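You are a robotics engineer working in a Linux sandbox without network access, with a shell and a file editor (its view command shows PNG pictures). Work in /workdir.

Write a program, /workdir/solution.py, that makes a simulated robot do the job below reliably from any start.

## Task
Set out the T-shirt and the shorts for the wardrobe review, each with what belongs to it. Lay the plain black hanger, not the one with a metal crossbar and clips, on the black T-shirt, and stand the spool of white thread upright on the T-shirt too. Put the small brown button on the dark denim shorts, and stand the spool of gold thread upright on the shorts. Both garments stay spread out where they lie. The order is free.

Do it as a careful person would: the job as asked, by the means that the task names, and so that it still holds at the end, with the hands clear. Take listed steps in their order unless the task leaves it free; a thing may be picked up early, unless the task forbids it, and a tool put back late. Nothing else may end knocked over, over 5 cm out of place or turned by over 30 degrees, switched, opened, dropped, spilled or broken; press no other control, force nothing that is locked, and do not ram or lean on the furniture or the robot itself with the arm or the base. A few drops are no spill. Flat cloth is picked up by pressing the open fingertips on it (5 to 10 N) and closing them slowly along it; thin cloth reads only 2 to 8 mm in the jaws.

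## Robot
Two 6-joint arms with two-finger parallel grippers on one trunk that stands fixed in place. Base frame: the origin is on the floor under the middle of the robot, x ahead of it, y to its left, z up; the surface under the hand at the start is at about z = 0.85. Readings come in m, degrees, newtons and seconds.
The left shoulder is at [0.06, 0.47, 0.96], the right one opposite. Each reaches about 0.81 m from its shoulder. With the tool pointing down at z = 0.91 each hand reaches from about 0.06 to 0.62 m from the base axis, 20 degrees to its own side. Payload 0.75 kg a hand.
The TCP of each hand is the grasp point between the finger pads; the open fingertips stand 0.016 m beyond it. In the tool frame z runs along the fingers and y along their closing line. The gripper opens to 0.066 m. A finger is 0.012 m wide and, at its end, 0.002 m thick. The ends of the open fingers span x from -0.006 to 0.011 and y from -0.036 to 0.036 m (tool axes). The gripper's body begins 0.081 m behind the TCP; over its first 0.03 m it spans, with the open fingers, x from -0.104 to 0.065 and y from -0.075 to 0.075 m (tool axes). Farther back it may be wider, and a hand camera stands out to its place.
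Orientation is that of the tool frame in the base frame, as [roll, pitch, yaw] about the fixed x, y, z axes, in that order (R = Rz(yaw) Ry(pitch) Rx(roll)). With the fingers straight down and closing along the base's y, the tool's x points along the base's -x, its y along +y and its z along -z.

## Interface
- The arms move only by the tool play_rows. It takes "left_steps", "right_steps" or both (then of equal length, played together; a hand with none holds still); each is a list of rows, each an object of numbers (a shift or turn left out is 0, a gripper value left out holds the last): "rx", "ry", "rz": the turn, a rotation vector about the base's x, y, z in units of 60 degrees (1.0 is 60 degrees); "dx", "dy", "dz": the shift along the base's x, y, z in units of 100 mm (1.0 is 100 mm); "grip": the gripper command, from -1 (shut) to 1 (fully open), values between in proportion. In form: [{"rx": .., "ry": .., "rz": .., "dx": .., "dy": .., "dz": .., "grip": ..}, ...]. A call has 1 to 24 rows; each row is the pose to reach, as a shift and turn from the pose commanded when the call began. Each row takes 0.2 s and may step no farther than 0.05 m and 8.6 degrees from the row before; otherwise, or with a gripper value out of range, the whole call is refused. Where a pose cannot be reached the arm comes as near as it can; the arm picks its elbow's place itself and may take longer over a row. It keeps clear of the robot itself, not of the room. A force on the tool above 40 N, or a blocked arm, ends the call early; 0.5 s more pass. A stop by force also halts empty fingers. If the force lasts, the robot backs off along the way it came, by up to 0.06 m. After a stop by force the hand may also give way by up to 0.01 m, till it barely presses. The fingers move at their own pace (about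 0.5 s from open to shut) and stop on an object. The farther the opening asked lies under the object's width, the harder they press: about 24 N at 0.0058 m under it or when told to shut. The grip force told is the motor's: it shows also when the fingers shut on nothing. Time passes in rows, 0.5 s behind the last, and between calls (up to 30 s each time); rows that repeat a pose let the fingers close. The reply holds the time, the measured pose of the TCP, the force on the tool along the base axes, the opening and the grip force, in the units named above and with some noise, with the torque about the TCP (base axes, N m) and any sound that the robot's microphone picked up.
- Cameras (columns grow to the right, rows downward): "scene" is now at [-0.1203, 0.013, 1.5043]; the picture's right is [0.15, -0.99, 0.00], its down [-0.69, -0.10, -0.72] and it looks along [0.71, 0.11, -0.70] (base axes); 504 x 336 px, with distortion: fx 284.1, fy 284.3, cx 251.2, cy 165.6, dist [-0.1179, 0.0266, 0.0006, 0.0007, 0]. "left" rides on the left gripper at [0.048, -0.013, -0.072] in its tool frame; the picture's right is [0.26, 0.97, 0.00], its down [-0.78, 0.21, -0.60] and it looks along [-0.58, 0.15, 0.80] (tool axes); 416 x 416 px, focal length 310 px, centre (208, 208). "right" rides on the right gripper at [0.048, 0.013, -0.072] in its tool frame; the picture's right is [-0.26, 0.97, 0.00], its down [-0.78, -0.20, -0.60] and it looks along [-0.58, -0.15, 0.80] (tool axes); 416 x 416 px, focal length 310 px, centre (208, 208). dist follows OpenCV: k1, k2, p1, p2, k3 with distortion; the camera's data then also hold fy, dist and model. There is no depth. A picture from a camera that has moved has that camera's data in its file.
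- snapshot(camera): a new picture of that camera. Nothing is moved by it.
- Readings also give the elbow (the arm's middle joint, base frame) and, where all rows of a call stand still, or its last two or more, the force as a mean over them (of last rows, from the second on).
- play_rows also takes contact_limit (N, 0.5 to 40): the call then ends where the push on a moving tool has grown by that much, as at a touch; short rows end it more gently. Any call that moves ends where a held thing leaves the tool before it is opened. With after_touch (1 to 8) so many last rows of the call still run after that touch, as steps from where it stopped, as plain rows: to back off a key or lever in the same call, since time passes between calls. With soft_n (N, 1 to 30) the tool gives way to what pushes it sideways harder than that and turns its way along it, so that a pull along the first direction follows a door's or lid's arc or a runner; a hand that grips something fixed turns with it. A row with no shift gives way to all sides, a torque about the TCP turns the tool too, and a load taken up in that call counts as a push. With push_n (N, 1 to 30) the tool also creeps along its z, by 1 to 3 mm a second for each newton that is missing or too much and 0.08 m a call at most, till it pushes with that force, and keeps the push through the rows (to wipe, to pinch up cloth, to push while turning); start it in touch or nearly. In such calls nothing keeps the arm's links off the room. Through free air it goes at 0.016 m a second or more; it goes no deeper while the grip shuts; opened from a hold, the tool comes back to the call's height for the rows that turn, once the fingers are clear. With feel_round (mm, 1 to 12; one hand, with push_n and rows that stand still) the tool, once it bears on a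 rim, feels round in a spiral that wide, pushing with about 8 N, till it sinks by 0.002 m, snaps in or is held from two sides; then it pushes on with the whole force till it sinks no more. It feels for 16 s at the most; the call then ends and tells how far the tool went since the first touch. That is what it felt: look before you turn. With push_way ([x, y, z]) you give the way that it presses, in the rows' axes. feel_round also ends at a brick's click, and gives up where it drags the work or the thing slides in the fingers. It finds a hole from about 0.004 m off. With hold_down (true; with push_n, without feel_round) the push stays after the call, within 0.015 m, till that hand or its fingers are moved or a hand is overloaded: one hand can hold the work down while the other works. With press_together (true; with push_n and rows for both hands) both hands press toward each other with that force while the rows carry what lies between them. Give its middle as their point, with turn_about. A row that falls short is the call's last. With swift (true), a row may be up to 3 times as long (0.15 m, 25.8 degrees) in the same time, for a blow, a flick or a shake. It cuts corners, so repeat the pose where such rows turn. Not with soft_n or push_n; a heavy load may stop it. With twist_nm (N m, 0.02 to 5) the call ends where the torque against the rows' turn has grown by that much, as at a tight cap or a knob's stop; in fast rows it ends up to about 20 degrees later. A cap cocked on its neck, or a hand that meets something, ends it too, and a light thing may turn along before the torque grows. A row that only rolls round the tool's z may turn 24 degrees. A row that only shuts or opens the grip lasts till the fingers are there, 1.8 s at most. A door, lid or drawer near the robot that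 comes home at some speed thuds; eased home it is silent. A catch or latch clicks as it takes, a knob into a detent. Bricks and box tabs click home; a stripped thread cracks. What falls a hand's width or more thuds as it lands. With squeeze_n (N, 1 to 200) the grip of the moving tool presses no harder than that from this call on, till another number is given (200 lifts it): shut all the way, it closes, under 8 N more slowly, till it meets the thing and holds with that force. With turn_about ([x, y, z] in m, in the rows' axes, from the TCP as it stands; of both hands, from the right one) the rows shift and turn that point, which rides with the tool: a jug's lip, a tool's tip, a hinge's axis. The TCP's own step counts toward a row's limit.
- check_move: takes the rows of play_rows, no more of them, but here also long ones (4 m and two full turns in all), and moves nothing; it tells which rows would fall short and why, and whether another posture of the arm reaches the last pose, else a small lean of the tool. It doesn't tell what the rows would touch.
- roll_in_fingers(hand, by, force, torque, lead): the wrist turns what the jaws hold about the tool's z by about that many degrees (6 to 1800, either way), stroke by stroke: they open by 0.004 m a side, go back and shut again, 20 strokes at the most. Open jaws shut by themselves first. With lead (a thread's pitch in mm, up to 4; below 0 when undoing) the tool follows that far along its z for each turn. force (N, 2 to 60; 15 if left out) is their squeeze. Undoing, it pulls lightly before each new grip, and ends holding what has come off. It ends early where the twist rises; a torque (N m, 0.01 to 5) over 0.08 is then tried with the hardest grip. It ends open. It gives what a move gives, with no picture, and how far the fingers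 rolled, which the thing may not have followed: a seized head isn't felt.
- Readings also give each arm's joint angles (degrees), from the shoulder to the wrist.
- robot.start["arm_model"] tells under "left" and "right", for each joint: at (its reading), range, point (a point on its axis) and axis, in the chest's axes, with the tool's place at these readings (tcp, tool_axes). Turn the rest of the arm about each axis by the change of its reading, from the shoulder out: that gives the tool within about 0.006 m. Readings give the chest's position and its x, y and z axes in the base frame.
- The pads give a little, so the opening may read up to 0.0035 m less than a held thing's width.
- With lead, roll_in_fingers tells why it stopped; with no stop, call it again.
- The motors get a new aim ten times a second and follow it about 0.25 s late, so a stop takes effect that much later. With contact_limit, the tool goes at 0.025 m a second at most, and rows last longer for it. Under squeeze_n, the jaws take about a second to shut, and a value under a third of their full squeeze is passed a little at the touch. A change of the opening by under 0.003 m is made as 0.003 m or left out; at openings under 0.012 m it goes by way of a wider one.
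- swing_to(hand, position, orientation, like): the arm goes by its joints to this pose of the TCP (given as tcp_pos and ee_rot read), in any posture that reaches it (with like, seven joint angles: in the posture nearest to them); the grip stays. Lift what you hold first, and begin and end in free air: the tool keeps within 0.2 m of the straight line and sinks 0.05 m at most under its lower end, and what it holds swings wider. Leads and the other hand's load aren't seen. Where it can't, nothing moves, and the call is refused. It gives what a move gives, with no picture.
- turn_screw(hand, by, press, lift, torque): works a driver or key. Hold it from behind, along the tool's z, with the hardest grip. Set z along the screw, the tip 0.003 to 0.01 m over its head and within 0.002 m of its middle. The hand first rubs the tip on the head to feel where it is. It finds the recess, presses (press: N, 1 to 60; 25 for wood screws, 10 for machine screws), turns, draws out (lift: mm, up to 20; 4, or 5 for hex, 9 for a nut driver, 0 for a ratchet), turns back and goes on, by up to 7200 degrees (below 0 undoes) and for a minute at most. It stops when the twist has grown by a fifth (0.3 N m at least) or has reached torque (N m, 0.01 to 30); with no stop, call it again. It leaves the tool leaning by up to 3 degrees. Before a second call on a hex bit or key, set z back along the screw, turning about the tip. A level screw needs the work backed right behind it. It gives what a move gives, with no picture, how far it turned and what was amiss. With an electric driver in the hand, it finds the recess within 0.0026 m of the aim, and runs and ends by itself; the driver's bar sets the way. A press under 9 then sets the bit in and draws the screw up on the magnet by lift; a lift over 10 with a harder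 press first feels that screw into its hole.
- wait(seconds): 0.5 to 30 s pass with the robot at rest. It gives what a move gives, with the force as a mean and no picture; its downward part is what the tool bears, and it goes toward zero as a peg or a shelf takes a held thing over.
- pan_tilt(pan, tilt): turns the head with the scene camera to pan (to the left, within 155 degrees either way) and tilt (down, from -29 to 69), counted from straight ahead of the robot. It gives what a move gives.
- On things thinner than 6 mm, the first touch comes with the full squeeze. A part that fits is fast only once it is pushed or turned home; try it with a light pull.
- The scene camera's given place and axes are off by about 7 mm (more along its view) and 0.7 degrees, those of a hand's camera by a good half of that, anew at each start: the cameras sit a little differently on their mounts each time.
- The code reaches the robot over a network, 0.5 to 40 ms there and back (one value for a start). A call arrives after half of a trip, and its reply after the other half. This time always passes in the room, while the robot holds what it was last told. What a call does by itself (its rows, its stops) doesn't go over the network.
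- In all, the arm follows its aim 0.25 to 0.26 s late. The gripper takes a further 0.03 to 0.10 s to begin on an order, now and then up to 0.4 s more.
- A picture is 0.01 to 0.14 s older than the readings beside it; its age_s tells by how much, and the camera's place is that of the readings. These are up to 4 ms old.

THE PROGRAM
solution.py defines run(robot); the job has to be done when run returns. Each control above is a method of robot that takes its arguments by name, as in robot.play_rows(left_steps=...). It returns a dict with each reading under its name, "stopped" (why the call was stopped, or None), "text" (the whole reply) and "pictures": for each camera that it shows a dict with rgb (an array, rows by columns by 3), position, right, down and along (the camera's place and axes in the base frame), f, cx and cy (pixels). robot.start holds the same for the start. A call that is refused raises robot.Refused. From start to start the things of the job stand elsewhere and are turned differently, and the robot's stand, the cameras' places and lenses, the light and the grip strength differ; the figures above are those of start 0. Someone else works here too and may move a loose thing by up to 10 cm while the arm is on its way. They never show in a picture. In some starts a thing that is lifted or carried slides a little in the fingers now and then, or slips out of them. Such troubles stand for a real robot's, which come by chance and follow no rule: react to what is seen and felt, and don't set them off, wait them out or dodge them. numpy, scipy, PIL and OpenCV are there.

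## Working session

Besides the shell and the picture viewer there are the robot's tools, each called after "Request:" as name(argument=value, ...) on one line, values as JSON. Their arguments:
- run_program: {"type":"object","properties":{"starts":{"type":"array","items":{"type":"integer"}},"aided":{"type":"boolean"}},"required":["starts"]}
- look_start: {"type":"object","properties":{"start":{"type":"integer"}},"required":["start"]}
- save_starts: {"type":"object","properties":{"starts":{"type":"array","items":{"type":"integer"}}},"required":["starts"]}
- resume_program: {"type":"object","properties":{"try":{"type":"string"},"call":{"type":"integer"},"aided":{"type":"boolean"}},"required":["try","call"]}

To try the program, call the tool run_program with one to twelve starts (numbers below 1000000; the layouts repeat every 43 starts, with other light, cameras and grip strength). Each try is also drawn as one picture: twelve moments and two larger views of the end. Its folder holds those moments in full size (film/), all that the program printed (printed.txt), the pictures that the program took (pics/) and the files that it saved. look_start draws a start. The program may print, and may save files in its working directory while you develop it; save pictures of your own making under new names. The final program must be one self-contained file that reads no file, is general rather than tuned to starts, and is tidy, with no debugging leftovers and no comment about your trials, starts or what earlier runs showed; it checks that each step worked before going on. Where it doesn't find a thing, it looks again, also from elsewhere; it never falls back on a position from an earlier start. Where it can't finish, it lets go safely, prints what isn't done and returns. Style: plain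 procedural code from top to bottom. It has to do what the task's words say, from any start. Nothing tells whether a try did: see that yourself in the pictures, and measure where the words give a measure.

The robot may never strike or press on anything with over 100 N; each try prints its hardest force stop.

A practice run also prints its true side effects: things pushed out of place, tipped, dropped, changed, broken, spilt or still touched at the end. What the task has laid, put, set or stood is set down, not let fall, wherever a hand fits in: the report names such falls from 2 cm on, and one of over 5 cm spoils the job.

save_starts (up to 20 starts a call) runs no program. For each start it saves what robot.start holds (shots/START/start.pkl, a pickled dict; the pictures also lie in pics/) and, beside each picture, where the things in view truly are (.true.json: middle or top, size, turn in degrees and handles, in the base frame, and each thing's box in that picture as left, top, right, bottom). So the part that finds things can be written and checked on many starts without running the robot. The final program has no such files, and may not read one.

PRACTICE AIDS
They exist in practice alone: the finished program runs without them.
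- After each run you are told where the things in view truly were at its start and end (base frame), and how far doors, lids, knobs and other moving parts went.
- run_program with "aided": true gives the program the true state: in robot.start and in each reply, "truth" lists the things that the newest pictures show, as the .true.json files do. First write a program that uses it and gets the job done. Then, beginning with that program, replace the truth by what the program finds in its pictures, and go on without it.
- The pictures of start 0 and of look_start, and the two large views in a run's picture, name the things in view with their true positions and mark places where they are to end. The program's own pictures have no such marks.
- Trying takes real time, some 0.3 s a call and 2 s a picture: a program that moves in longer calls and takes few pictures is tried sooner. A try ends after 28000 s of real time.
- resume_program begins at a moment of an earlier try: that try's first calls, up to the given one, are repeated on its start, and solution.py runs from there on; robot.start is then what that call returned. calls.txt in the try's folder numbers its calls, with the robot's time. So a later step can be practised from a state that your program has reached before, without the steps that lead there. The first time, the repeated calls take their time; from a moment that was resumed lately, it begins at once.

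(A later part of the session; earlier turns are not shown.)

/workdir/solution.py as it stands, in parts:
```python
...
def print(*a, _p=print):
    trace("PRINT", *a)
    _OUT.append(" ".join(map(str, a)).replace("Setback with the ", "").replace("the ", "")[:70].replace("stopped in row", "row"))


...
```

```bash
cd /workdir && cat tr.sh; cat devtail.py; ls runs | tail -30; cat runs/035_start198/printed.txt | head -60
```

```text
#!/bin/bash
# tr.sh run from to
awk -v a=${2:-0} -v b=${3:-9999} '{n=substr($1,2)+0; if(n>=a&&n<=b)print}' /workdir/runs/$1/trace.txt | sed 's/  */ /g; s/[()]//g; s/np.True_/T/g' | cut -c1-${4:-150}


# ---------------------------------------------------------------- development logger
import pickle as _pickle, traceback as _tb
_LOG, _TXT, _OUT, _print = [], [], [], print


def trace(*a):
    t = " ".join(map(str, a)).replace("array", "").replace("np.float64", "")
    _TXT.append(f"[{len(_LOG)}] " + t)


def mark(job, hand, tag):
    if "truth" not in job.robot.start:
        return trace("MARK", tag, tool_pose(job, hand)[0])
    r = job.robot.snapshot(camera=hand)
    p, axes = tool_pose(job, hand)
    held = [t for t in r.get("truth", []) if np.linalg.norm(p - t["centre"]) < (0.2 if "hanger" in t["name"] else 0.04) and "shorts" not in t["name"] and "black" not in t["name"]]
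    trace("MARK", tag, p, [(((t["centre"] - p) * 1000).round(1), t["tilt"], t["foot_top_z"]) for t in held])


def print(*a, _p=print):
    trace("PRINT", *a)
    _OUT.append(" ".join(map(str, a)).replace("Setback with the ", "").replace("the ", "")[:70].replace("stopped in row", "row"))


class _Logger:
    def __init__(self, robot):
        self._r, self.start, self.Refused = robot, robot.start, robot.Refused
        _LOG.append(("start", {}, robot.start))

    def __getattr__(self, name):
        def call(**kw):
            r = getattr(self._r, name)(**kw)
            _LOG.append((name, kw, r))
            return r
        return call


_measure, _close_on, _carry, _release, _survey = measure, close_on, carry, release, survey


def measure(job, hand, name, *a, **k):
    found = _measure(job, hand, name, *a, **k)
    trace("  seen", name, found and (found.place.round(4), round(found.heading, 1) if name == "hanger" else found.axis.round(2), round(found.score, 2)),
          round(job.mount[hand].quality, 2))
    return found


def close_on(job, hand, thing, part):
    _close_on(job, hand, thing, part)
    mark(job, hand, f"closed {thing.name} {job.load.opening}")


def carry(job, *a, **k):
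    _carry(job, *a, **k)
    mark(job, job.load.hand, "carried")


def release(job):
    if holding(job):
        mark(job, job.load.hand, "release")
    _release(job)


def survey(job, *a):
    things = _survey(job, *a)
    trace("survey", {k: (v.place.round(3), round(v.score, 2), bool(v.upright)) for k, v in things.items()})
    return things


_run = run


def run(robot):
    try:
        _run(_Logger(robot))
    except Exception:
        print(_tb.format_exc()[-600:])
    finally:
        _print(" | ".join(f"{t} x{_OUT.count(t)}" for t in dict.fromkeys(_OUT)))
        _pickle.dump(_LOG, open("log.pkl", "wb"))
        open("trace.txt", "w").write("\n".join(_TXT) + "\n")
030_start21
030_start29
031_start29
031_start64
031_start70
031_start72
031_start73
031_start74
032_start64
033_start64
034_start107
034_start113
034_start117
034_start130
034_start132
034_start137
034_start141
034_start64
035_start174
035_start176
035_start177
035_start179
035_start181
035_start186
035_start188
035_start190
035_start191
035_start194
035_start196
035_start198
hanger: hanger is not in fingers x1 | Done. x1
```

```bash
cd /workdir && ./tr.sh 035_start198 0 9999 170; cat showlog.py; cat pics.py
```

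```text
[11] survey {'hanger': [0.473, 0.031, 0.854], 0.96, True, 'gold spool': [0.344, 0.606, 0.871], 0.79, True, 'white spool': [ 0.626, -0.037, 0.871], 0.84, True, 'button': [
[14] seen hanger [0.4635, 0.0289, 0.8513], 5.4, 0.95 0.98
[16] seen hanger [0.4724, 0.0261, 0.8513], 6.1, 1.0 0.98
[29] MARK closed hanger 0.0048 [0.373 0.0143 0.866 ]
[34] MARK carried [0.321 0.0073 0.9053]
[68] MARK release [0.3214 0.0077 0.8658]
[75] seen hanger [0.4229, 0.025 , 0.8517], 8.5, 0.96 0.98
[78] seen hanger [0.4231, 0.0274, 0.8517], 9.2, 1.0 0.98
[93] seen hanger None 0.98
[99] PRINT Setback with the hanger: the hanger is not in the fingers
[106] seen hanger [0.4171, 0.0231, 0.8492], 8.9, 0.96 0.98
[109] seen hanger [0.4191, 0.0293, 0.8492], 9.6, 1.0 0.98
[124] seen hanger None 0.98
[129] MARK closed hanger 0.0151 [0.4142 0.0225 0.8637]
[139] MARK carried [ 0.5727 -0.4724 0.9016]
[146] MARK release [ 0.5741 -0.4733 0.8775]
[154] seen hanger [ 0.5855, -0.4662, 0.8508], 304.5, 1.0 0.98
[157] seen white spool [ 0.611 , -0.0225, 0.8668], [-0.08, 0.07, 0.99], 0.95 0.98
[159] seen white spool [ 0.6103, -0.0177, 0.8687], [-0.06, 0.09, 0.99], 0.96 0.98
[161] MARK closed white spool 0.0246 [ 0.6101 -0.0162 0.877 ]
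[165] MARK carried [ 0.5131 -0.0869 0.9113]
[198] MARK release [ 0.5144 -0.0861 0.8763]
[205] seen white spool [ 0.5269, -0.0995, 0.8734], [-0.05, 0.06, 1. ], 0.96 0.98
[207] seen white spool [ 0.5234, -0.0968, 0.8712], [-0.05, 0.04, 1. ], 0.97 0.98
[209] seen white spool [ 0.5232, -0.0942, 0.8702], [-0.06, 0.05, 1. ], 0.97 0.98
[211] MARK closed white spool 0.0244 [ 0.5251 -0.0928 0.8799]
[217] MARK carried [ 0.4144 -0.3152 0.9125]
[224] MARK release [ 0.4161 -0.3149 0.8899]
[230] seen white spool [ 0.4174, -0.3229, 0.8813], [-0.03, 0.06, 1. ], 0.96 0.98
[233] seen gold spool [0.3381, 0.6086, 0.8734], [-0.08, -0.06, 1. ], 0.87 0.93
[235] seen gold spool [0.3356, 0.6081, 0.8722], [-0.03, -0. , 1. ], 0.9 0.93
[237] seen gold spool [0.3341, 0.609 , 0.8709], [-0.03, -0. , 1. ], 0.93 0.93
[238] MARK closed gold spool 0.0252 [0.3351 0.6072 0.8788]
[245] MARK carried [0.6084 0.4881 0.9051]
[252] MARK release [0.6104 0.4878 0.8873]
[258] seen gold spool [0.6124, 0.4856, 0.8796], [-0.11, 0.02, 0.99], 0.83 0.93
[261] seen button [0.4426, 0.3284, 0.8484], [ 0.02, -0.03, 1. ], 0.94 0.93
[263] seen button [0.4411, 0.3306, 0.8497], [ 0.04, -0.03, 1. ], 0.96 0.93
[266] seen button [0.4409, 0.3318, 0.8491], [0.03, 0.02, 1. ], 0.95 0.93
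[276] MARK closed button 0.0205 [0.4447 0.328 0.8658]
[281] MARK carried [0.5835 0.2954 0.8922]
[287] MARK release [0.585 0.2956 0.8736]
[294] seen button [0.583 , 0.2933, 0.8568], [0.01, 0. , 1. ], 0.93 0.93
[299] survey {'gold spool': [0.629, 0.49 , 0.871], 0.72, True, 'white spool': [ 0.421, -0.327, 0.871], 0.88, True, 'button': [0.592, 0.296, 0.852], 0.73, True}
[301] seen hanger [ 0.5878, -0.4649, 0.8503], 304.3, 1.0 0.98
[302] PRINT Done.
import pickle,sys,numpy as np
L=pickle.load(open(f'runs/{sys.argv[1]}/log.pkl','rb')); a,b=int(sys.argv[2]),int(sys.argv[3])
for i in range(a,min(b,len(L))):
    n,kw,r=L[i]
    if n!='play_rows': print(i,n,kw); continue
    h=[k for k in kw if k.endswith('steps')][0][:-6]; row=kw[h+'_steps'][-1]
    print(i,h[0],len(kw[h+'_steps']),'cmd',[round(row.get(k,0)*100,1) for k in('dx','dy','dz')],round(row['grip'],2) if 'grip' in row else '',r[h+'_tcp_pos'],'F',r[h+'_contact_force'],r.get(h+'_mean force',''),r[h+'_width'],r['stopped'] or '')
import pickle,sys,numpy as np,cv2
# usage: pics.py out cols scale run:idx run:idx ...   (idx = log index, or the last picture before it)
ims=[];cache={}
for a in sys.argv[4:]:
    run,idxs=a.split(':')
    L=cache.setdefault(run,pickle.load(open(f'runs/{run}/log.pkl','rb')))
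    for i in idxs.split(','):
        i=min(int(i),len(L)-1)
        while L[i][0]!='snapshot': i-=1
        im=list(L[i][2]['pictures'].values())[0]['rgb'][:,:,::-1].copy()
        s=float(sys.argv[3]); im=cv2.resize(im,None,fx=s,fy=s,interpolation=cv2.INTER_AREA if s<1 else cv2.INTER_CUBIC)
        cv2.putText(im,f'{run[4:]}:{i}',(3,14),0,.5,(0,0,255),1); ims.append(im)
c=int(sys.argv[2]);H=max(i.shape[0] for i in ims);W=max(i.shape[1] for i in ims)
m=np.zeros((-(-len(ims)//c)*H,c*W,3),np.uint8)
for k,i in enumerate(ims): m[k//c*H:k//c*H+i.shape[0],k%c*W:k%c*W+i.shape[1]]=i
cv2.imwrite(sys.argv[1],m)
```

```bash
cd /workdir && python3 showlog.py 035_start198 76 131; python3 pics.py tmp/m198.png 3 1 035_start198:75,78,93,106,109,124
```

```text
76 r 2 cmd [5.1, 7.7, -10.7]  [0.4309, -0.0197, 0.9074] F [-17.3, -16.6, -1.6]  0.066 
77 snapshot {'camera': 'right'}
78 r 4 cmd [-3.5, 20.3, -29.1]  [0.4282, -0.0007, 0.8788] F [-15.5, -17.6, 0.6]  0.066 
79 r 5 cmd [0, 0, 0] 0.39 [0.4291, 0.001, 0.8793] F [-17.5, -17.7, -0.1] [-16.37, -17.11, -0.19] 0.046 
80 r 2 cmd [-0.7, -0.2, -2.0]  [0.4294, 0.0017, 0.8793] F [2.6, 1.1, 4.9]  0.046 
81 r 2 cmd [-0.0, -0.0, -2.0]  [0.429, 0.0014, 0.8774] F [-0.3, -1.0, 3.6]  0.046 
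82 r 2 cmd [-0.6, -0.3, -2.0]  [0.4285, 0.0016, 0.8752] F [3.6, 4.3, 5.3]  0.046 
83 r 2 cmd [-0.4, -0.4, -2.0]  [0.4279, 0.0013, 0.8737] F [3.7, 4.0, 5.0]  0.046 
84 r 2 cmd [-0.2, -0.3, -2.0]  [0.428, 0.0015, 0.8726] F [4.9, 4.1, 5.0]  0.046 
85 r 2 cmd [-0.0, -0.0, -2.0]  [0.4275, 0.001, 0.8691] F [2.8, 2.6, 5.0]  0.046 
86 r 2 cmd [-0.0, -0.2, -2.0]  [0.4275, 0.0012, 0.8687] F [2.4, 1.6, 5.4]  0.046 
87 r 2 cmd [-0.0, -0.0, -2.0]  [0.428, 0.0015, 0.867] F [4.1, 2.4, 5.5]  0.046 
88 r 2 cmd [-0.2, -0.4, -2.0]  [0.427, 0.0008, 0.8652] F [3.2, 1.2, 6.0]  0.046 
89 r 2 cmd [0.2, -0.1, -2.0]  [0.4272, 0.0011, 0.8643] F [1.4, 0.5, 7.4]  0.0458 
90 r 2 cmd [0.0, -0.0, -2.0]  [0.4273, 0.0012, 0.8643] F [-0.1, -1.1, 9.1]  0.0456 
91 r 2 cmd [0.0, -0.0, -2.0]  [0.4277, 0.0012, 0.8641] F [9.2, 6.5, 13.9]  0.045 
92 snapshot {'camera': 'right'}
93 r 4 cmd [-2.0, 10.2, 0.0]  [0.4301, 0.0049, 0.8644] F [-16.3, -22.6, 7.3]  0.0457 
94 r 3 cmd [-4.4, 6.5, -0.3]  [0.4304, 0.0098, 0.8645] F [-14.2, -22.6, 7.5]  0.046 
95 r 3 cmd [-4.7, 1.6, -0.4]  [0.4289, 0.0114, 0.8644] F [6.7, -3.3, 10.8]  0.0461 
96 r 2 cmd [-3.2, 0.0, -0.3]  [0.4288, 0.0114, 0.8643] F [15.9, 5.5, 13.5]  0.0461 
97 r 8 cmd [0, 0, 0] -1.0 [0.427, 0.014, 0.8635] F [5.7, -1.6, 7.1] [9.98, 2.32, 8.2] 0.0085 
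98 r 8 cmd [0, 0, 0] -0.26 [0.4205, 0.0144, 0.8637] F [-5.8, -12.0, 8.5] [1.63, -5.41, 9.86] 0.0236 
99 r 5 cmd [2.2, -12.4, 58.7]  [0.4106, 0.005, 0.888] F [11.1, 13.1, -5.5]  0.0241 
100 r 4 cmd [12.1, -3.0, 34.4]  [0.4232, 0.0022, 0.9202] F [4.7, 5.2, -6.2]  0.0241 
101 r 3 cmd [0, 0, 0] 1.0 [0.4243, 0.0019, 0.9217] F [0.0, -0.1, -7.6] [-0.23, 0.83, -7.82] 0.066 
102 r 5 cmd [2.3, -12.2, 58.7]  [0.4302, -0.0053, 0.9792] F [-1.8, -0.9, -9.4]  0.066 
103 r 7 cmd [-34.7, -110.5, 39.0]  [0.3974, -0.1149, 1.0326] F [18.0, 18.0, 5.0]  0.066 
104 r 2 cmd [-1.9, -0.9, -14.4]  [0.3934, -0.1182, 1.0192] F [16.4, 16.2, 4.7]  0.066 
105 snapshot {'camera': 'right'}
106 r 7 cmd [30.1, 100.2, -113.5]  [0.4211, -0.0233, 0.9169] F [-14.3, -15.5, -0.6]  0.066 
107 r 2 cmd [2.4, 5.3, -11.2]  [0.4243, -0.0168, 0.9048] F [-17.5, -18.7, -2.3]  0.066 
108 snapshot {'camera': 'right'}
109 r 4 cmd [-0.7, 19.3, -28.9]  [0.4238, 0.0025, 0.8778] F [-2.1, -4.5, 2.4]  0.066 
110 r 5 cmd [0, 0, 0] 0.39 [0.4233, 0.003, 0.8769] F [-12.1, -12.7, 0.3] [-12.44, -12.72, 0.94] 0.0464 
111 r 2 cmd [0.1, -0.2, -2.0]  [0.4238, 0.0041, 0.8773] F [-2.2, -2.2, 4.0]  0.0464 
112 r 2 cmd [-0.0, -0.0, -2.0]  [0.4241, 0.0043, 0.8764] F [-0.7, -0.8, 5.1]  0.0464 
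113 r 2 cmd [-0.0, -0.0, -2.0]  [0.4243, 0.0045, 0.8753] F [2.0, 1.7, 4.8]  0.0464 
114 r 2 cmd [-0.0, -0.0, -2.0]  [0.4239, 0.0043, 0.8733] F [2.8, 2.7, 5.6]  0.0464 
115 r 2 cmd [-0.1, -0.7, -2.0]  [0.4236, 0.0038, 0.8712] F [3.8, 3.7, 6.1]  0.0464 
116 r 2 cmd [0.0, -0.5, -2.0]  [0.4233, 0.0039, 0.869] F [4.0, 3.2, 5.4]  0.0464 
117 r 2 cmd [0.1, -0.6, -2.0]  [0.4229, 0.0026, 0.8659] F [3.0, 3.2, 5.1]  0.0464 
118 r 2 cmd [0.3, -0.0, -2.0]  [0.4234, 0.0025, 0.8645] F [-1.0, -1.6, 5.7]  0.0464 
119 r 2 cmd [0.1, -0.0, -2.0]  [0.4238, 0.0028, 0.8644] F [0.8, 0.2, 7.4]  0.0461 
120 r 2 cmd [-0.0, -0.0, -2.0]  [0.4241, 0.0029, 0.8641] F [3.6, 2.8, 11.9]  0.0458 
121 r 2 cmd [-0.0, -0.0, -2.0]  [0.4243, 0.003, 0.8641] F [1.6, 0.8, 12.1]  0.0456 
122 r 2 cmd [-0.0, -0.0, -2.0]  [0.4244, 0.003, 0.864] F [1.5, -0.1, 13.2]  0.0455 
123 snapshot {'camera': 'right'}
124 r 4 cmd [-2.6, 10.3, 0.0]  [0.4282, 0.0077, 0.8643] F [-15.8, -22.2, 8.6]  0.046 
125 r 3 cmd [-6.4, 5.6, -0.3]  [0.4277, 0.0095, 0.8644] F [-14.1, -23.5, 8.8]  0.0464 
126 r 3 cmd [-5.9, 3.8, -0.4]  [0.4273, 0.0107, 0.8644] F [-10.2, -22.0, 9.8]  0.0467 
127 r 3 cmd [-5.5, 2.6, -0.4]  [0.4249, 0.0126, 0.8645] F [5.2, -8.9, 13.0]  0.0467 
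128 r 8 cmd [0, 0, 0] -1.0 [0.4142, 0.0225, 0.8637] F [-2.6, -8.0, 7.9] [0.2, -8.17, 8.77] 0.0151 
129 r 4 cmd [0.0, 0.0, 38.0]  [0.4022, 0.0221, 0.8723] F [-9.2, -10.4, -6.1]  0.0151 
130 r 4 cmd [12.0, 0.4, 29.4]  [0.4119, 0.0229, 0.8896] F [-1.3, -0.6, -8.9]  0.0151 
```

View /workdir/tmp/m198.png

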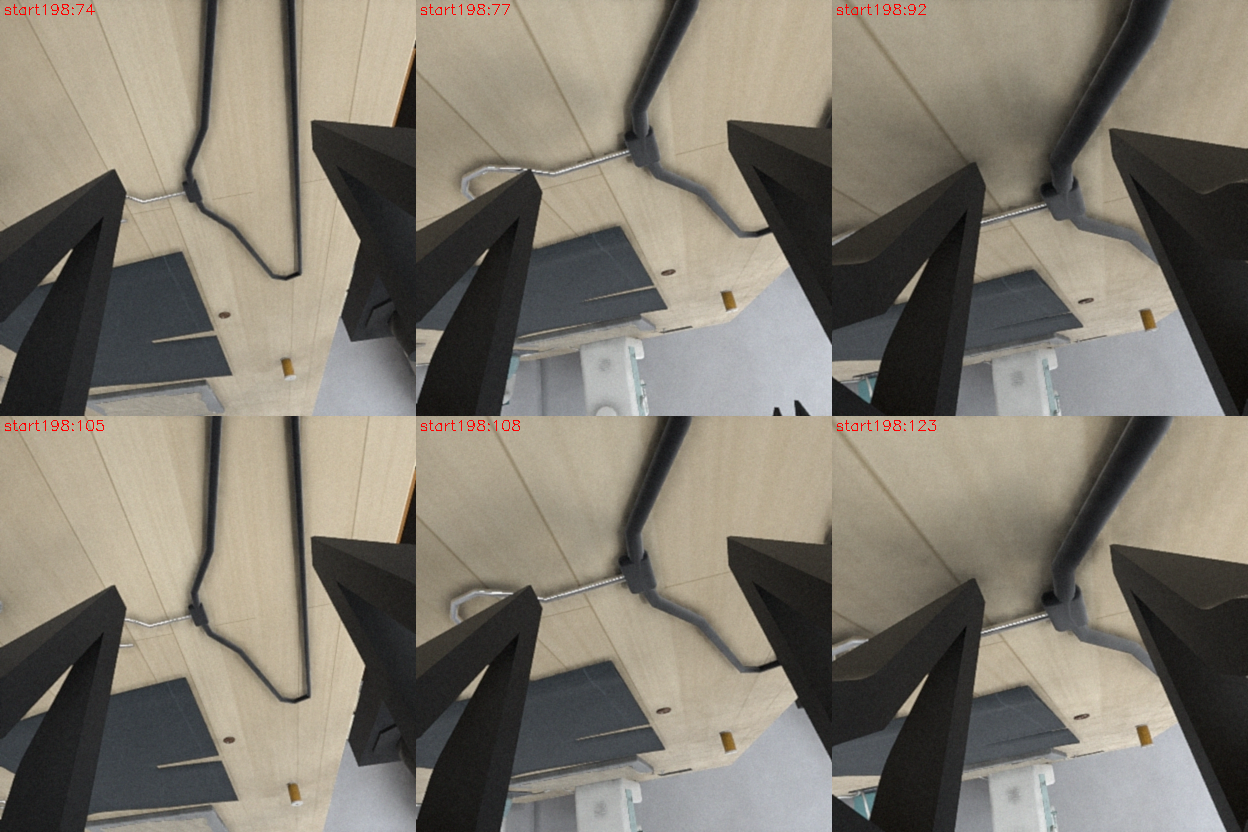

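```bash
cd /workdir && cp core.py solution.py && grep -n -i -E "pickle|open\(|truth|trace|debug|TODO|imwrite|\.save|start [0-9]|import os|import sys" solution.py; python3 -m pyflakes solution.py 2>/dev/null; python3 -c "import solution; print(solution.run)"; md5sum solution.py core.py
```

```text
<function run at 0x7f3266e58400>
b374823c34a2cae90ea729db6fbd3a7b  solution.py
b374823c34a2cae90ea729db6fbd3a7b  core.py
```

Request:
run_program(starts=[32,33,34,35,36,37,38,39,40,41,42])

```text
start 32: the program ran to its end; ended at 293 s after 200 calls; force stops 0; side effects: none; picture: runs/036_start32/film.png
truly, at the start (base frame, m): T-shirt hanger middle [0.466, -0.01, 0.854], turned -90.0 degrees; black T-shirt middle [0.548, -0.47, 0.852], its own corners (two of the hem, then the upper outer ends) [[0.26, -0.235, 0.852], [0.26, -0.705, 0.852], [0.727, -0.78, 0.851], [0.728, -0.161, 0.851]], the middle of its top edge [0.812, -0.47, 0.852], 100% lying open; thread spool middle [0.614, 0.009, 0.871], turned -109.0 degrees; button middle [0.433, 0.334, 0.852], turned -163.0 degrees; denim shorts middle [0.649, 0.35, 0.853], its own corners (two of the hem, then the upper outer ends) [[0.463, 0.613, 0.852], [0.463, 0.087, 0.852], [0.837, 0.151, 0.855], [0.837, 0.547, 0.859]], the middle of its top edge [0.838, 0.35, 0.852], 100% lying open; gold topstitching thread middle [0.268, 0.325, 0.871], turned -154.0 degrees
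truly, at the end (base frame, m): T-shirt hanger middle [0.57, -0.51, 0.858], turned -144.0 degrees; black T-shirt middle [0.548, -0.47, 0.852], its own corners (two of the hem, then the upper outer ends) [[0.26, -0.235, 0.852], [0.26, -0.705, 0.852], [0.727, -0.78, 0.851], [0.728, -0.161, 0.851]], the middle of its top edge [0.812, -0.47, 0.852], 100% lying open; thread spool middle [0.419, -0.368, 0.875], turned -135.0 degrees; button middle [0.558, 0.237, 0.857], turned -170.0 degrees; denim shorts middle [0.649, 0.35, 0.853], its own corners (two of the hem, then the upper outer ends) [[0.463, 0.613, 0.852], [0.463, 0.086, 0.852], [0.837, 0.15, 0.853], [0.837, 0.549, 0.857]], the middle of its top edge [0.838, 0.35, 0.852], 100% lying open; gold topstitching thread middle [0.61, 0.415, 0.876], turned -126.0 degrees
Done.

start 33: the program ran to its end; ended at 285 s after 202 calls; force stops 0; side effects: none; picture: runs/036_start33/film.png
truly, at the start (base frame, m): T-shirt hanger middle [0.466, -0.11, 0.854], turned -90.0 degrees; black T-shirt middle [0.548, -0.57, 0.852], its own corners (two of the hem, then the upper outer ends) [[0.26, -0.335, 0.852], [0.26, -0.805, 0.852], [0.727, -0.88, 0.851], [0.728, -0.261, 0.851]], the middle of its top edge [0.812, -0.57, 0.852], 100% lying open; thread spool middle [0.718, -0.18, 0.871], turned -177.0 degrees; button middle [0.258, 0.238, 0.852], turned 117.0 degrees; denim shorts middle [0.649, 0.25, 0.853], its own corners (two of the hem, then the upper outer ends) [[0.463, 0.513, 0.852], [0.463, -0.013, 0.852], [0.837, 0.051, 0.855], [0.837, 0.447, 0.859]], the middle of its top edge [0.838, 0.25, 0.852], 100% lying open; gold topstitching thread middle [0.333, 0.422, 0.871], turned 48.0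 degrees
truly, at the end (base frame, m): T-shirt hanger middle [0.59, -0.612, 0.858], turned -147.0 degrees; black T-shirt middle [0.548, -0.57, 0.852], its own corners (two of the hem, then the upper outer ends) [[0.26, -0.335, 0.852], [0.26, -0.805, 0.852], [0.727, -0.88, 0.851], [0.728, -0.261, 0.851]], the middle of its top edge [0.812, -0.57, 0.852], 100% lying open; thread spool middle [0.414, -0.46, 0.875], turned 161.0 degrees; button middle [0.534, 0.19, 0.857], turned 131.0 degrees; denim shorts middle [0.649, 0.25, 0.853], its own corners (two of the hem, then the upper outer ends) [[0.463, 0.513, 0.852], [0.463, -0.014, 0.852], [0.837, 0.05, 0.853], [0.837, 0.449, 0.857]], the middle of its top edge [0.838, 0.25, 0.852], 100% lying open; gold topstitching thread middle [0.596, 0.355, 0.876], turned 44.0 degrees
Done.

start 34: the program ran to its end; ended at 293 s after 206 calls; force stops 0; side effects: none; picture: runs/036_start34/film.png
truly, at the start (base frame, m): T-shirt hanger middle [0.466, -0.11, 0.854], turned -90.0 degrees; black T-shirt middle [0.548, -0.57, 0.852], its own corners (two of the hem, then the upper outer ends) [[0.26, -0.335, 0.852], [0.26, -0.805, 0.852], [0.728, -0.88, 0.851], [0.728, -0.261, 0.851]], the middle of its top edge [0.812, -0.57, 0.852], 100% lying open; thread spool middle [0.679, -0.106, 0.871], turned -152.0 degrees; button middle [0.31, 0.258, 0.852], turned -111.0 degrees; denim shorts middle [0.649, 0.25, 0.853], its own corners (two of the hem, then the upper outer ends) [[0.463, 0.513, 0.852], [0.463, -0.013, 0.852], [0.837, 0.051, 0.855], [0.837, 0.448, 0.859]], the middle of its top edge [0.837, 0.25, 0.852], 100% lying open; gold topstitching thread middle [0.358, 0.437, 0.871], turned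 141.0 degrees
truly, at the end (base frame, m): T-shirt hanger middle [0.565, -0.584, 0.858], turned -144.0 degrees; black T-shirt middle [0.548, -0.57, 0.852], its own corners (two of the hem, then the upper outer ends) [[0.26, -0.335, 0.852], [0.26, -0.805, 0.852], [0.728, -0.88, 0.851], [0.728, -0.261, 0.851]], the middle of its top edge [0.812, -0.57, 0.852], 100% lying open; thread spool middle [0.406, -0.449, 0.875], turned -179.0 degrees; button middle [0.522, 0.164, 0.857], turned -104.0 degrees; denim shorts middle [0.649, 0.25, 0.853], its own corners (two of the hem, then the upper outer ends) [[0.463, 0.513, 0.852], [0.463, -0.013, 0.852], [0.837, 0.05, 0.853], [0.837, 0.449, 0.857]], the middle of its top edge [0.837, 0.25, 0.852], 100% lying open; gold topstitching thread middle [0.595, 0.343, 0.876], turned 135.0 degrees
Done.

start 35: the program ran to its end; ended at 286 s after 207 calls; force stops 0; side effects: none; picture: runs/036_start35/film.png
truly, at the start (base frame, m): T-shirt hanger middle [0.466, -0.01, 0.854], turned -90.0 degrees; black T-shirt middle [0.548, -0.47, 0.852], its own corners (two of the hem, then the upper outer ends) [[0.26, -0.235, 0.852], [0.26, -0.705, 0.852], [0.728, -0.78, 0.851], [0.728, -0.161, 0.851]], the middle of its top edge [0.812, -0.47, 0.852], 100% lying open; thread spool middle [0.668, -0.066, 0.871], turned 159.0 degrees; button middle [0.301, 0.245, 0.852], turned -7.0 degrees; denim shorts middle [0.649, 0.35, 0.853], its own corners (two of the hem, then the upper outer ends) [[0.463, 0.613, 0.852], [0.463, 0.087, 0.852], [0.837, 0.151, 0.855], [0.837, 0.548, 0.859]], the middle of its top edge [0.837, 0.35, 0.852], 100% lying open; gold topstitching thread middle [0.291, 0.416, 0.871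], turned -80.0 degrees
truly, at the end (base frame, m): T-shirt hanger middle [0.604, -0.482, 0.858], turned -139.0 degrees; black T-shirt middle [0.548, -0.47, 0.852], its own corners (two of the hem, then the upper outer ends) [[0.26, -0.235, 0.852], [0.26, -0.705, 0.852], [0.728, -0.78, 0.851], [0.728, -0.161, 0.851]], the middle of its top edge [0.812, -0.47, 0.852], 100% lying open; thread spool middle [0.429, -0.354, 0.875], turned 146.0 degrees; button middle [0.571, 0.274, 0.857], turned 9.0 degrees; denim shorts middle [0.649, 0.35, 0.853], its own corners (two of the hem, then the upper outer ends) [[0.463, 0.613, 0.852], [0.463, 0.087, 0.852], [0.837, 0.15, 0.853], [0.837, 0.549, 0.857]], the middle of its top edge [0.837, 0.35, 0.852], 100% lying open; gold topstitching thread middle [0.609, 0.465, 0.876], turned -69.0 degrees
Done.

start 36: the program ran to its end; ended at 300 s after 212 calls; force stops 1, the hardest at 40 N; side effects: none; picture: runs/036_start36/film.png
truly, at the start (base frame, m): T-shirt hanger middle [0.466, -0.11, 0.854], turned -90.0 degrees; black T-shirt middle [0.548, -0.57, 0.852], its own corners (two of the hem, then the upper outer ends) [[0.26, -0.335, 0.852], [0.26, -0.805, 0.852], [0.728, -0.88, 0.851], [0.728, -0.261, 0.851]], the middle of its top edge [0.812, -0.57, 0.852], 100% lying open; thread spool middle [0.671, -0.146, 0.871], turned 24.0 degrees; button middle [0.417, 0.219, 0.852], turned 27.0 degrees; denim shorts middle [0.649, 0.25, 0.853], its own corners (two of the hem, then the upper outer ends) [[0.463, 0.513, 0.852], [0.463, -0.013, 0.852], [0.837, 0.051, 0.855], [0.837, 0.448, 0.859]], the middle of its top edge [0.837, 0.25, 0.852], 100% lying open; gold topstitching thread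 middle [0.422, 0.448, 0.871], turned -126.0 degrees
truly, at the end (base frame, m): T-shirt hanger middle [0.591, -0.612, 0.858], turned -147.0 degrees; black T-shirt middle [0.548, -0.57, 0.852], its own corners (two of the hem, then the upper outer ends) [[0.26, -0.335, 0.852], [0.26, -0.805, 0.852], [0.728, -0.88, 0.851], [0.728, -0.261, 0.851]], the middle of its top edge [0.812, -0.57, 0.852], 100% lying open; thread spool middle [0.441, -0.461, 0.875], turned 7.0 degrees; button middle [0.536, 0.18, 0.857], turned 30.0 degrees; denim shorts middle [0.649, 0.25, 0.853], its own corners (two of the hem, then the upper outer ends) [[0.463, 0.514, 0.852], [0.463, -0.013, 0.852], [0.837, 0.05, 0.853], [0.837, 0.449, 0.857]], the middle of its top edge [0.837, 0.25, 0.852], 100% lying open; gold topstitching thread middle [0.596, 0.359, 0.876], turned -135.0 degrees
Setback with the white spool: the white spool is not where it was
Done.

start 37: the program ran to its end; ended at 289 s after 206 calls; force stops 1, the hardest at 40 N; side effects: none; picture: runs/036_start37/film.png
truly, at the start (base frame, m): T-shirt hanger middle [0.466, -0.11, 0.854], turned -90.0 degrees; black T-shirt middle [0.548, -0.57, 0.852], its own corners (two of the hem, then the upper outer ends) [[0.26, -0.335, 0.852], [0.26, -0.805, 0.852], [0.728, -0.88, 0.851], [0.728, -0.261, 0.851]], the middle of its top edge [0.812, -0.57, 0.852], 100% lying open; thread spool middle [0.665, -0.12, 0.871], turned -94.0 degrees; button middle [0.276, 0.254, 0.852], turned 93.0 degrees; denim shorts middle [0.649, 0.25, 0.853], its own corners (two of the hem, then the upper outer ends) [[0.463, 0.513, 0.852], [0.463, -0.013, 0.852], [0.837, 0.051, 0.855], [0.837, 0.448, 0.859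]], the middle of its top edge [0.837, 0.25, 0.852], 100% lying open; gold topstitching thread middle [0.364, 0.469, 0.871], turned -149.0 degrees
truly, at the end (base frame, m): T-shirt hanger middle [0.573, -0.599, 0.858], turned -145.0 degrees; black T-shirt middle [0.548, -0.57, 0.852], its own corners (two of the hem, then the upper outer ends) [[0.26, -0.335, 0.852], [0.26, -0.805, 0.852], [0.728, -0.88, 0.851], [0.728, -0.261, 0.851]], the middle of its top edge [0.812, -0.57, 0.852], 100% lying open; thread spool middle [0.38, -0.449, 0.875], turned -122.0 degrees; button middle [0.524, 0.165, 0.857], turned 108.0 degrees; denim shorts middle [0.649, 0.25, 0.853], its own corners (two of the hem, then the upper outer ends) [[0.463, 0.514, 0.852], [0.463, -0.013, 0.852], [0.837, 0.05, 0.853], [0.837, 0.449, 0.857]], the middle of its top edge [0.837, 0.25, 0.852], 100% lying open; gold topstitching thread middle [0.594, 0.344, 0.876], turned -160.0 degrees
Done.

start 38: the program ran to its end; ended at 315 s after 214 calls; force stops 0; side effects: none; picture: runs/036_start38/film.png
truly, at the start (base frame, m): T-shirt hanger middle [0.466, -0.11, 0.854], turned -90.0 degrees; black T-shirt middle [0.548, -0.57, 0.852], its own corners (two of the hem, then the upper outer ends) [[0.26, -0.335, 0.852], [0.26, -0.805, 0.852], [0.728, -0.88, 0.851], [0.728, -0.261, 0.851]], the middle of its top edge [0.812, -0.57, 0.852], 100% lying open; thread spool middle [0.66, -0.07, 0.871], turned 140.0 degrees; button middle [0.335, 0.224, 0.852], turned -163.0 degrees; denim shorts middle [0.649, 0.25, 0.853], its own corners (two of the hem, then the upper outer ends) [[0.463, 0.513, 0.852], [0.463, -0.013, 0.852], [0.837, 0.051, 0.855], [0.837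, 0.448, 0.859]], the middle of its top edge [0.837, 0.25, 0.852], 100% lying open; gold topstitching thread middle [0.369, 0.374, 0.871], turned -159.0 degrees
truly, at the end (base frame, m): T-shirt hanger middle [0.568, -0.612, 0.858], turned -147.0 degrees; black T-shirt middle [0.548, -0.57, 0.852], its own corners (two of the hem, then the upper outer ends) [[0.26, -0.335, 0.852], [0.26, -0.805, 0.852], [0.728, -0.88, 0.851], [0.728, -0.261, 0.851]], the middle of its top edge [0.812, -0.57, 0.852], 100% lying open; thread spool middle [0.392, -0.472, 0.875], turned 101.0 degrees; button middle [0.533, 0.175, 0.857], turned -157.0 degrees; denim shorts middle [0.649, 0.25, 0.853], its own corners (two of the hem, then the upper outer ends) [[0.463, 0.513, 0.852], [0.463, -0.013, 0.852], [0.837, 0.05, 0.853], [0.837, 0.449, 0.857]], the middle of its top edge [0.837, 0.25, 0.852], 100% lying open; gold topstitching thread middle [0.597, 0.332, 0.876], turned -140.0 degrees
Done.

start 39: the program ran to its end; ended at 296 s after 209 calls; force stops 0; side effects: none; picture: runs/036_start39/film.png
truly, at the start (base frame, m): T-shirt hanger middle [0.466, -0.11, 0.854], turned -90.0 degrees; black T-shirt middle [0.548, -0.57, 0.852], its own corners (two of the hem, then the upper outer ends) [[0.26, -0.335, 0.852], [0.26, -0.805, 0.852], [0.727, -0.88, 0.851], [0.728, -0.261, 0.851]], the middle of its top edge [0.812, -0.57, 0.852], 100% lying open; thread spool middle [0.725, -0.143, 0.871], turned -79.0 degrees; button middle [0.341, 0.146, 0.852], turned -51.0 degrees; denim shorts middle [0.649, 0.25, 0.853], its own corners (two of the hem, then the upper outer ends) [[0.463, 0.513, 0.852], [0.463, -0.013, 0.852], [0.837, 0.051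, 0.855], [0.837, 0.447, 0.859]], the middle of its top edge [0.838, 0.25, 0.852], 100% lying open; gold topstitching thread middle [0.365, 0.244, 0.871], turned -160.0 degrees
truly, at the end (base frame, m): T-shirt hanger middle [0.596, -0.61, 0.858], turned -146.0 degrees; black T-shirt middle [0.548, -0.57, 0.852], its own corners (two of the hem, then the upper outer ends) [[0.26, -0.335, 0.852], [0.26, -0.805, 0.852], [0.727, -0.88, 0.851], [0.728, -0.261, 0.851]], the middle of its top edge [0.812, -0.57, 0.852], 100% lying open; thread spool middle [0.44, -0.46, 0.875], turned -107.0 degrees; button middle [0.533, 0.176, 0.857], turned -31.0 degrees; denim shorts middle [0.649, 0.25, 0.853], its own corners (two of the hem, then the upper outer ends) [[0.463, 0.513, 0.852], [0.463, -0.014, 0.852], [0.837, 0.05, 0.853], [0.837, 0.449, 0.857]], the middle of its top edge [0.837, 0.25, 0.852], 100% lying open; gold topstitching thread middle [0.597, 0.343, 0.876], turned -135.0 degrees
Done.

start 40: the program ran to its end; ended at 243 s after 167 calls; force stops 1, the hardest at 40 N; side effects: none; picture: runs/036_start40/film.png
truly, at the start (base frame, m): T-shirt hanger middle [0.466, -0.11, 0.854], turned -90.0 degrees; black T-shirt middle [0.548, -0.57, 0.852], its own corners (two of the hem, then the upper outer ends) [[0.26, -0.335, 0.852], [0.26, -0.805, 0.852], [0.727, -0.88, 0.851], [0.728, -0.261, 0.851]], the middle of its top edge [0.812, -0.57, 0.852], 100% lying open; thread spool middle [0.614, -0.131, 0.871], turned 172.0 degrees; button middle [0.359, 0.166, 0.852], turned -166.0 degrees; denim shorts middle [0.649, 0.25, 0.853], its own corners (two of the hem, then the upper outer ends) [[0.463, 0.513, 0.852], [0.463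, -0.013, 0.852], [0.837, 0.051, 0.855], [0.837, 0.447, 0.859]], the middle of its top edge [0.838, 0.25, 0.852], 100% lying open; gold topstitching thread middle [0.355, 0.28, 0.871], turned 125.0 degrees
truly, at the end (base frame, m): T-shirt hanger middle [0.577, -0.612, 0.858], turned -147.0 degrees; black T-shirt middle [0.548, -0.57, 0.852], its own corners (two of the hem, then the upper outer ends) [[0.26, -0.335, 0.852], [0.26, -0.805, 0.852], [0.727, -0.88, 0.851], [0.728, -0.261, 0.851]], the middle of its top edge [0.812, -0.57, 0.852], 100% lying open; thread spool middle [0.418, -0.464, 0.875], turned 142.0 degrees; button middle [0.519, 0.165, 0.857], turned -154.0 degrees; denim shorts middle [0.649, 0.25, 0.853], its own corners (two of the hem, then the upper outer ends) [[0.463, 0.513, 0.852], [0.463, -0.014, 0.852], [0.837, 0.05, 0.853], [0.837, 0.449, 0.857]], the middle of its top edge [0.838, 0.25, 0.852], 100% lying open; gold topstitching thread middle [0.595, 0.344, 0.876], turned 147.0 degrees
Setback with the white spool: the white spool is not where it was
Done.

start 41: the program ran to its end; ended at 408 s after 318 calls; force stops 0; side effects: none; picture: runs/036_start41/film.png
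truly, at the start (base frame, m): T-shirt hanger middle [0.466, -0.11, 0.854], turned -90.0 degrees; black T-shirt middle [0.548, -0.57, 0.852], its own corners (two of the hem, then the upper outer ends) [[0.26, -0.335, 0.852], [0.26, -0.805, 0.852], [0.727, -0.88, 0.851], [0.728, -0.261, 0.851]], the middle of its top edge [0.812, -0.57, 0.852], 100% lying open; thread spool middle [0.674, -0.209, 0.871], turned 35.0 degrees; button middle [0.29, 0.274, 0.852], turned 33.0 degrees; denim shorts middle [0.649, 0.25, 0.853], its own corners (two of the hem, then the upper outer ends) [[0.463, 0.513, 0.852], [0.463, -0.013, 0.852], [0.837, 0.051, 0.855], [0.837, 0.447, 0.859]], the middle of its top edge [0.838, 0.25, 0.852], 100% lying open; gold topstitching thread middle [0.306, 0.354, 0.871], turned 50.0 degrees
truly, at the end (base frame, m): T-shirt hanger middle [0.588, -0.626, 0.858], turned -140.0 degrees; black T-shirt middle [0.547, -0.57, 0.852], its own corners (two of the hem, then the upper outer ends) [[0.261, -0.335, 0.852], [0.26, -0.804, 0.852], [0.727, -0.879, 0.851], [0.727, -0.261, 0.851]], the middle of its top edge [0.809, -0.569, 0.852], 100% lying open; thread spool middle [0.441, -0.473, 0.875], turned 13.0 degrees; button middle [0.533, 0.188, 0.857], turned 46.0 degrees; denim shorts middle [0.649, 0.25, 0.853], its own corners (two of the hem, then the upper outer ends) [[0.463, 0.513, 0.852], [0.463, -0.014, 0.852], [0.837, 0.05, 0.853], [0.837, 0.449, 0.857]], the middle of its top edge [0.838, 0.25, 0.852], 100% lying open; gold topstitching thread middle [0.595, 0.356, 0.876], turned 64.0 degrees
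Setback with the hanger: stopped in row 6 (right hand): the held thing left the tool; the commanded pose is now the measured one
Setback with the hanger: stopped in row 5 (right hand): the held thing left the tool; the commanded pose is now the measured one
Setback with the hanger: stopped in row 3 (right hand): the held thing left the tool; the commanded pose is now the measured one
Done.

start 42: the program ran to its end; ended at 296 s after 206 calls; force stops 0; side effects: none; picture: runs/036_start42/film.png
truly, at the start (base frame, m): T-shirt hanger middle [0.466, -0.11, 0.854], turned -90.0 degrees; black T-shirt middle [0.548, -0.57, 0.852], its own corners (two of the hem, then the upper outer ends) [[0.26, -0.335, 0.852], [0.26, -0.805, 0.852], [0.727, -0.88, 0.851], [0.728, -0.261, 0.851]], the middle of its top edge [0.812, -0.57, 0.852], 100% lying open; thread spool middle [0.655, -0.093, 0.871], turned -141.0 degrees; button middle [0.438, 0.241, 0.852], turned 46.0 degrees; denim shorts middle [0.649, 0.25, 0.853], its own corners (two of the hem, then the upper outer ends) [[0.463, 0.513, 0.852], [0.463, -0.013, 0.852], [0.837, 0.051, 0.855], [0.837, 0.447, 0.859]], the middle of its top edge [0.838, 0.25, 0.852], 100% lying open; gold topstitching thread middle [0.305, 0.427, 0.871], turned 38.0 degrees
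truly, at the end (base frame, m): T-shirt hanger middle [0.592, -0.589, 0.858], turned -144.0 degrees; black T-shirt middle [0.548, -0.57, 0.852], its own corners (two of the hem, then the upper outer ends) [[0.26, -0.335, 0.852], [0.26, -0.805, 0.852], [0.727, -0.88, 0.851], [0.728, -0.261, 0.851]], the middle of its top edge [0.812, -0.57, 0.852], 100% lying open; thread spool middle [0.391, -0.448, 0.875], turned -167.0 degrees; button middle [0.53, 0.172, 0.857], turned 45.0 degrees; denim shorts middle [0.649, 0.25, 0.853], its own corners (two of the hem, then the upper outer ends) [[0.463, 0.513, 0.852], [0.463, -0.014, 0.852], [0.837, 0.05, 0.853], [0.837, 0.449, 0.857]], the middle of its top edge [0.838, 0.25, 0.852], 100% lying open; gold topstitching thread middle [0.594, 0.353, 0.876], turned 36.0 degrees
Done.
```

```bash
cd /workdir && ls runs/036_start41 runs/036_start41/film; python3 -c "
from PIL import Image
im=Image.open('runs/036_start41/film.png'); print(im.size)"; grep -n -i -E "stop|left the tool" runs/036_start41/calls.txt | head; head -c 600 runs/036_start41/calls.txt
```

```text
runs/036_start41:
calls.txt
film
film.png
pics
printed.txt
solution.py

runs/036_start41/film:
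00_0s.png
01_17s.png
02_46s.png
03_72s.png
04_93s.png
05_120s.png
06_158s.png
07_195s.png
08_241s.png
09_298s.png
10_369s.png
11_408s.png
(1280, 1000)
1 0.0 s snapshot
2 0.2 s snapshot
3 5.4 s play_rows
4 7.1 s play_rows
5 12.2 s play_rows
6 14.3 s play_rows
7 15.5 s pan_tilt
8 15.5 s snapshot
9 17.1 s pan_tilt
10 17.1 s snapshot
11 29.4 s play_rows
12 31.6 s play_rows
13 31.6 s snapshot
14 33.9 s play_rows
15 33.9 s snapshot
16 35.5 s play_rows
17 36.4 s play_rows
18 37.9 s play_rows
19 38.8 s play_rows
20 39.7 s play_rows
21 40.6 s play_rows
22 41.5 s play_rows
23 42.4 s play_rows
24 43.4 s play_rows
25 44.3 s play_rows
26 45.2 s play_rows
27 46.1 s play_rows
28 46.1 s snapshot
29 47.5 s play_rows
30 48.6 s play_rows
31 49.7 s play_rows
32
```

View /workdir/runs/036_start41/film.png

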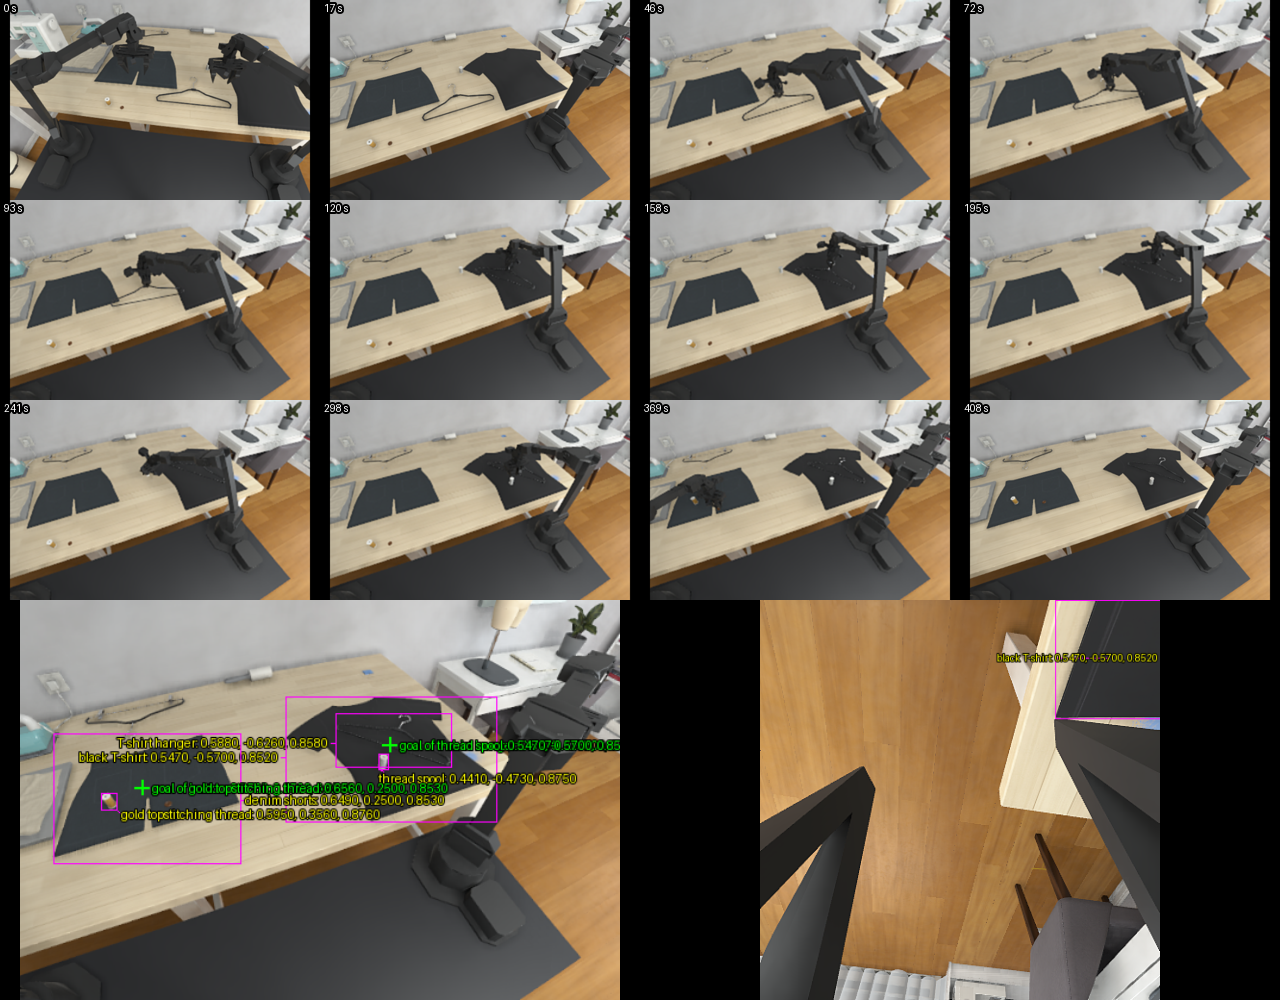

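```bash
cd /workdir && cat > tmp/ends.py <<'E'
import glob,cv2,numpy as np
ims=[]
for s in range(32,43):
    f=sorted(glob.glob(f'runs/036_start{s}/film/11_*.png'))[0]
    im=cv2.imread(f); h,w=im.shape[:2]
    im=im[int(.14*h):int(.72*h),:int(.92*w)]
    im=cv2.resize(im,(640,int(640*im.shape[0]/im.shape[1])),interpolation=cv2.INTER_CUBIC)
    im=(255*(im/255.)**0.65).astype(np.uint8)
    cv2.putText(im,str(s),(4,20),0,.7,(0,0,255),2); ims.append(im)
ims.append(np.zeros_like(ims[0]))
cv2.imwrite('tmp/ends036.png',np.vstack([np.hstack(ims[i:i+3]) for i in range(0,12,3)]))
E
python3 tmp/ends.py
```

```text
(no output)
```

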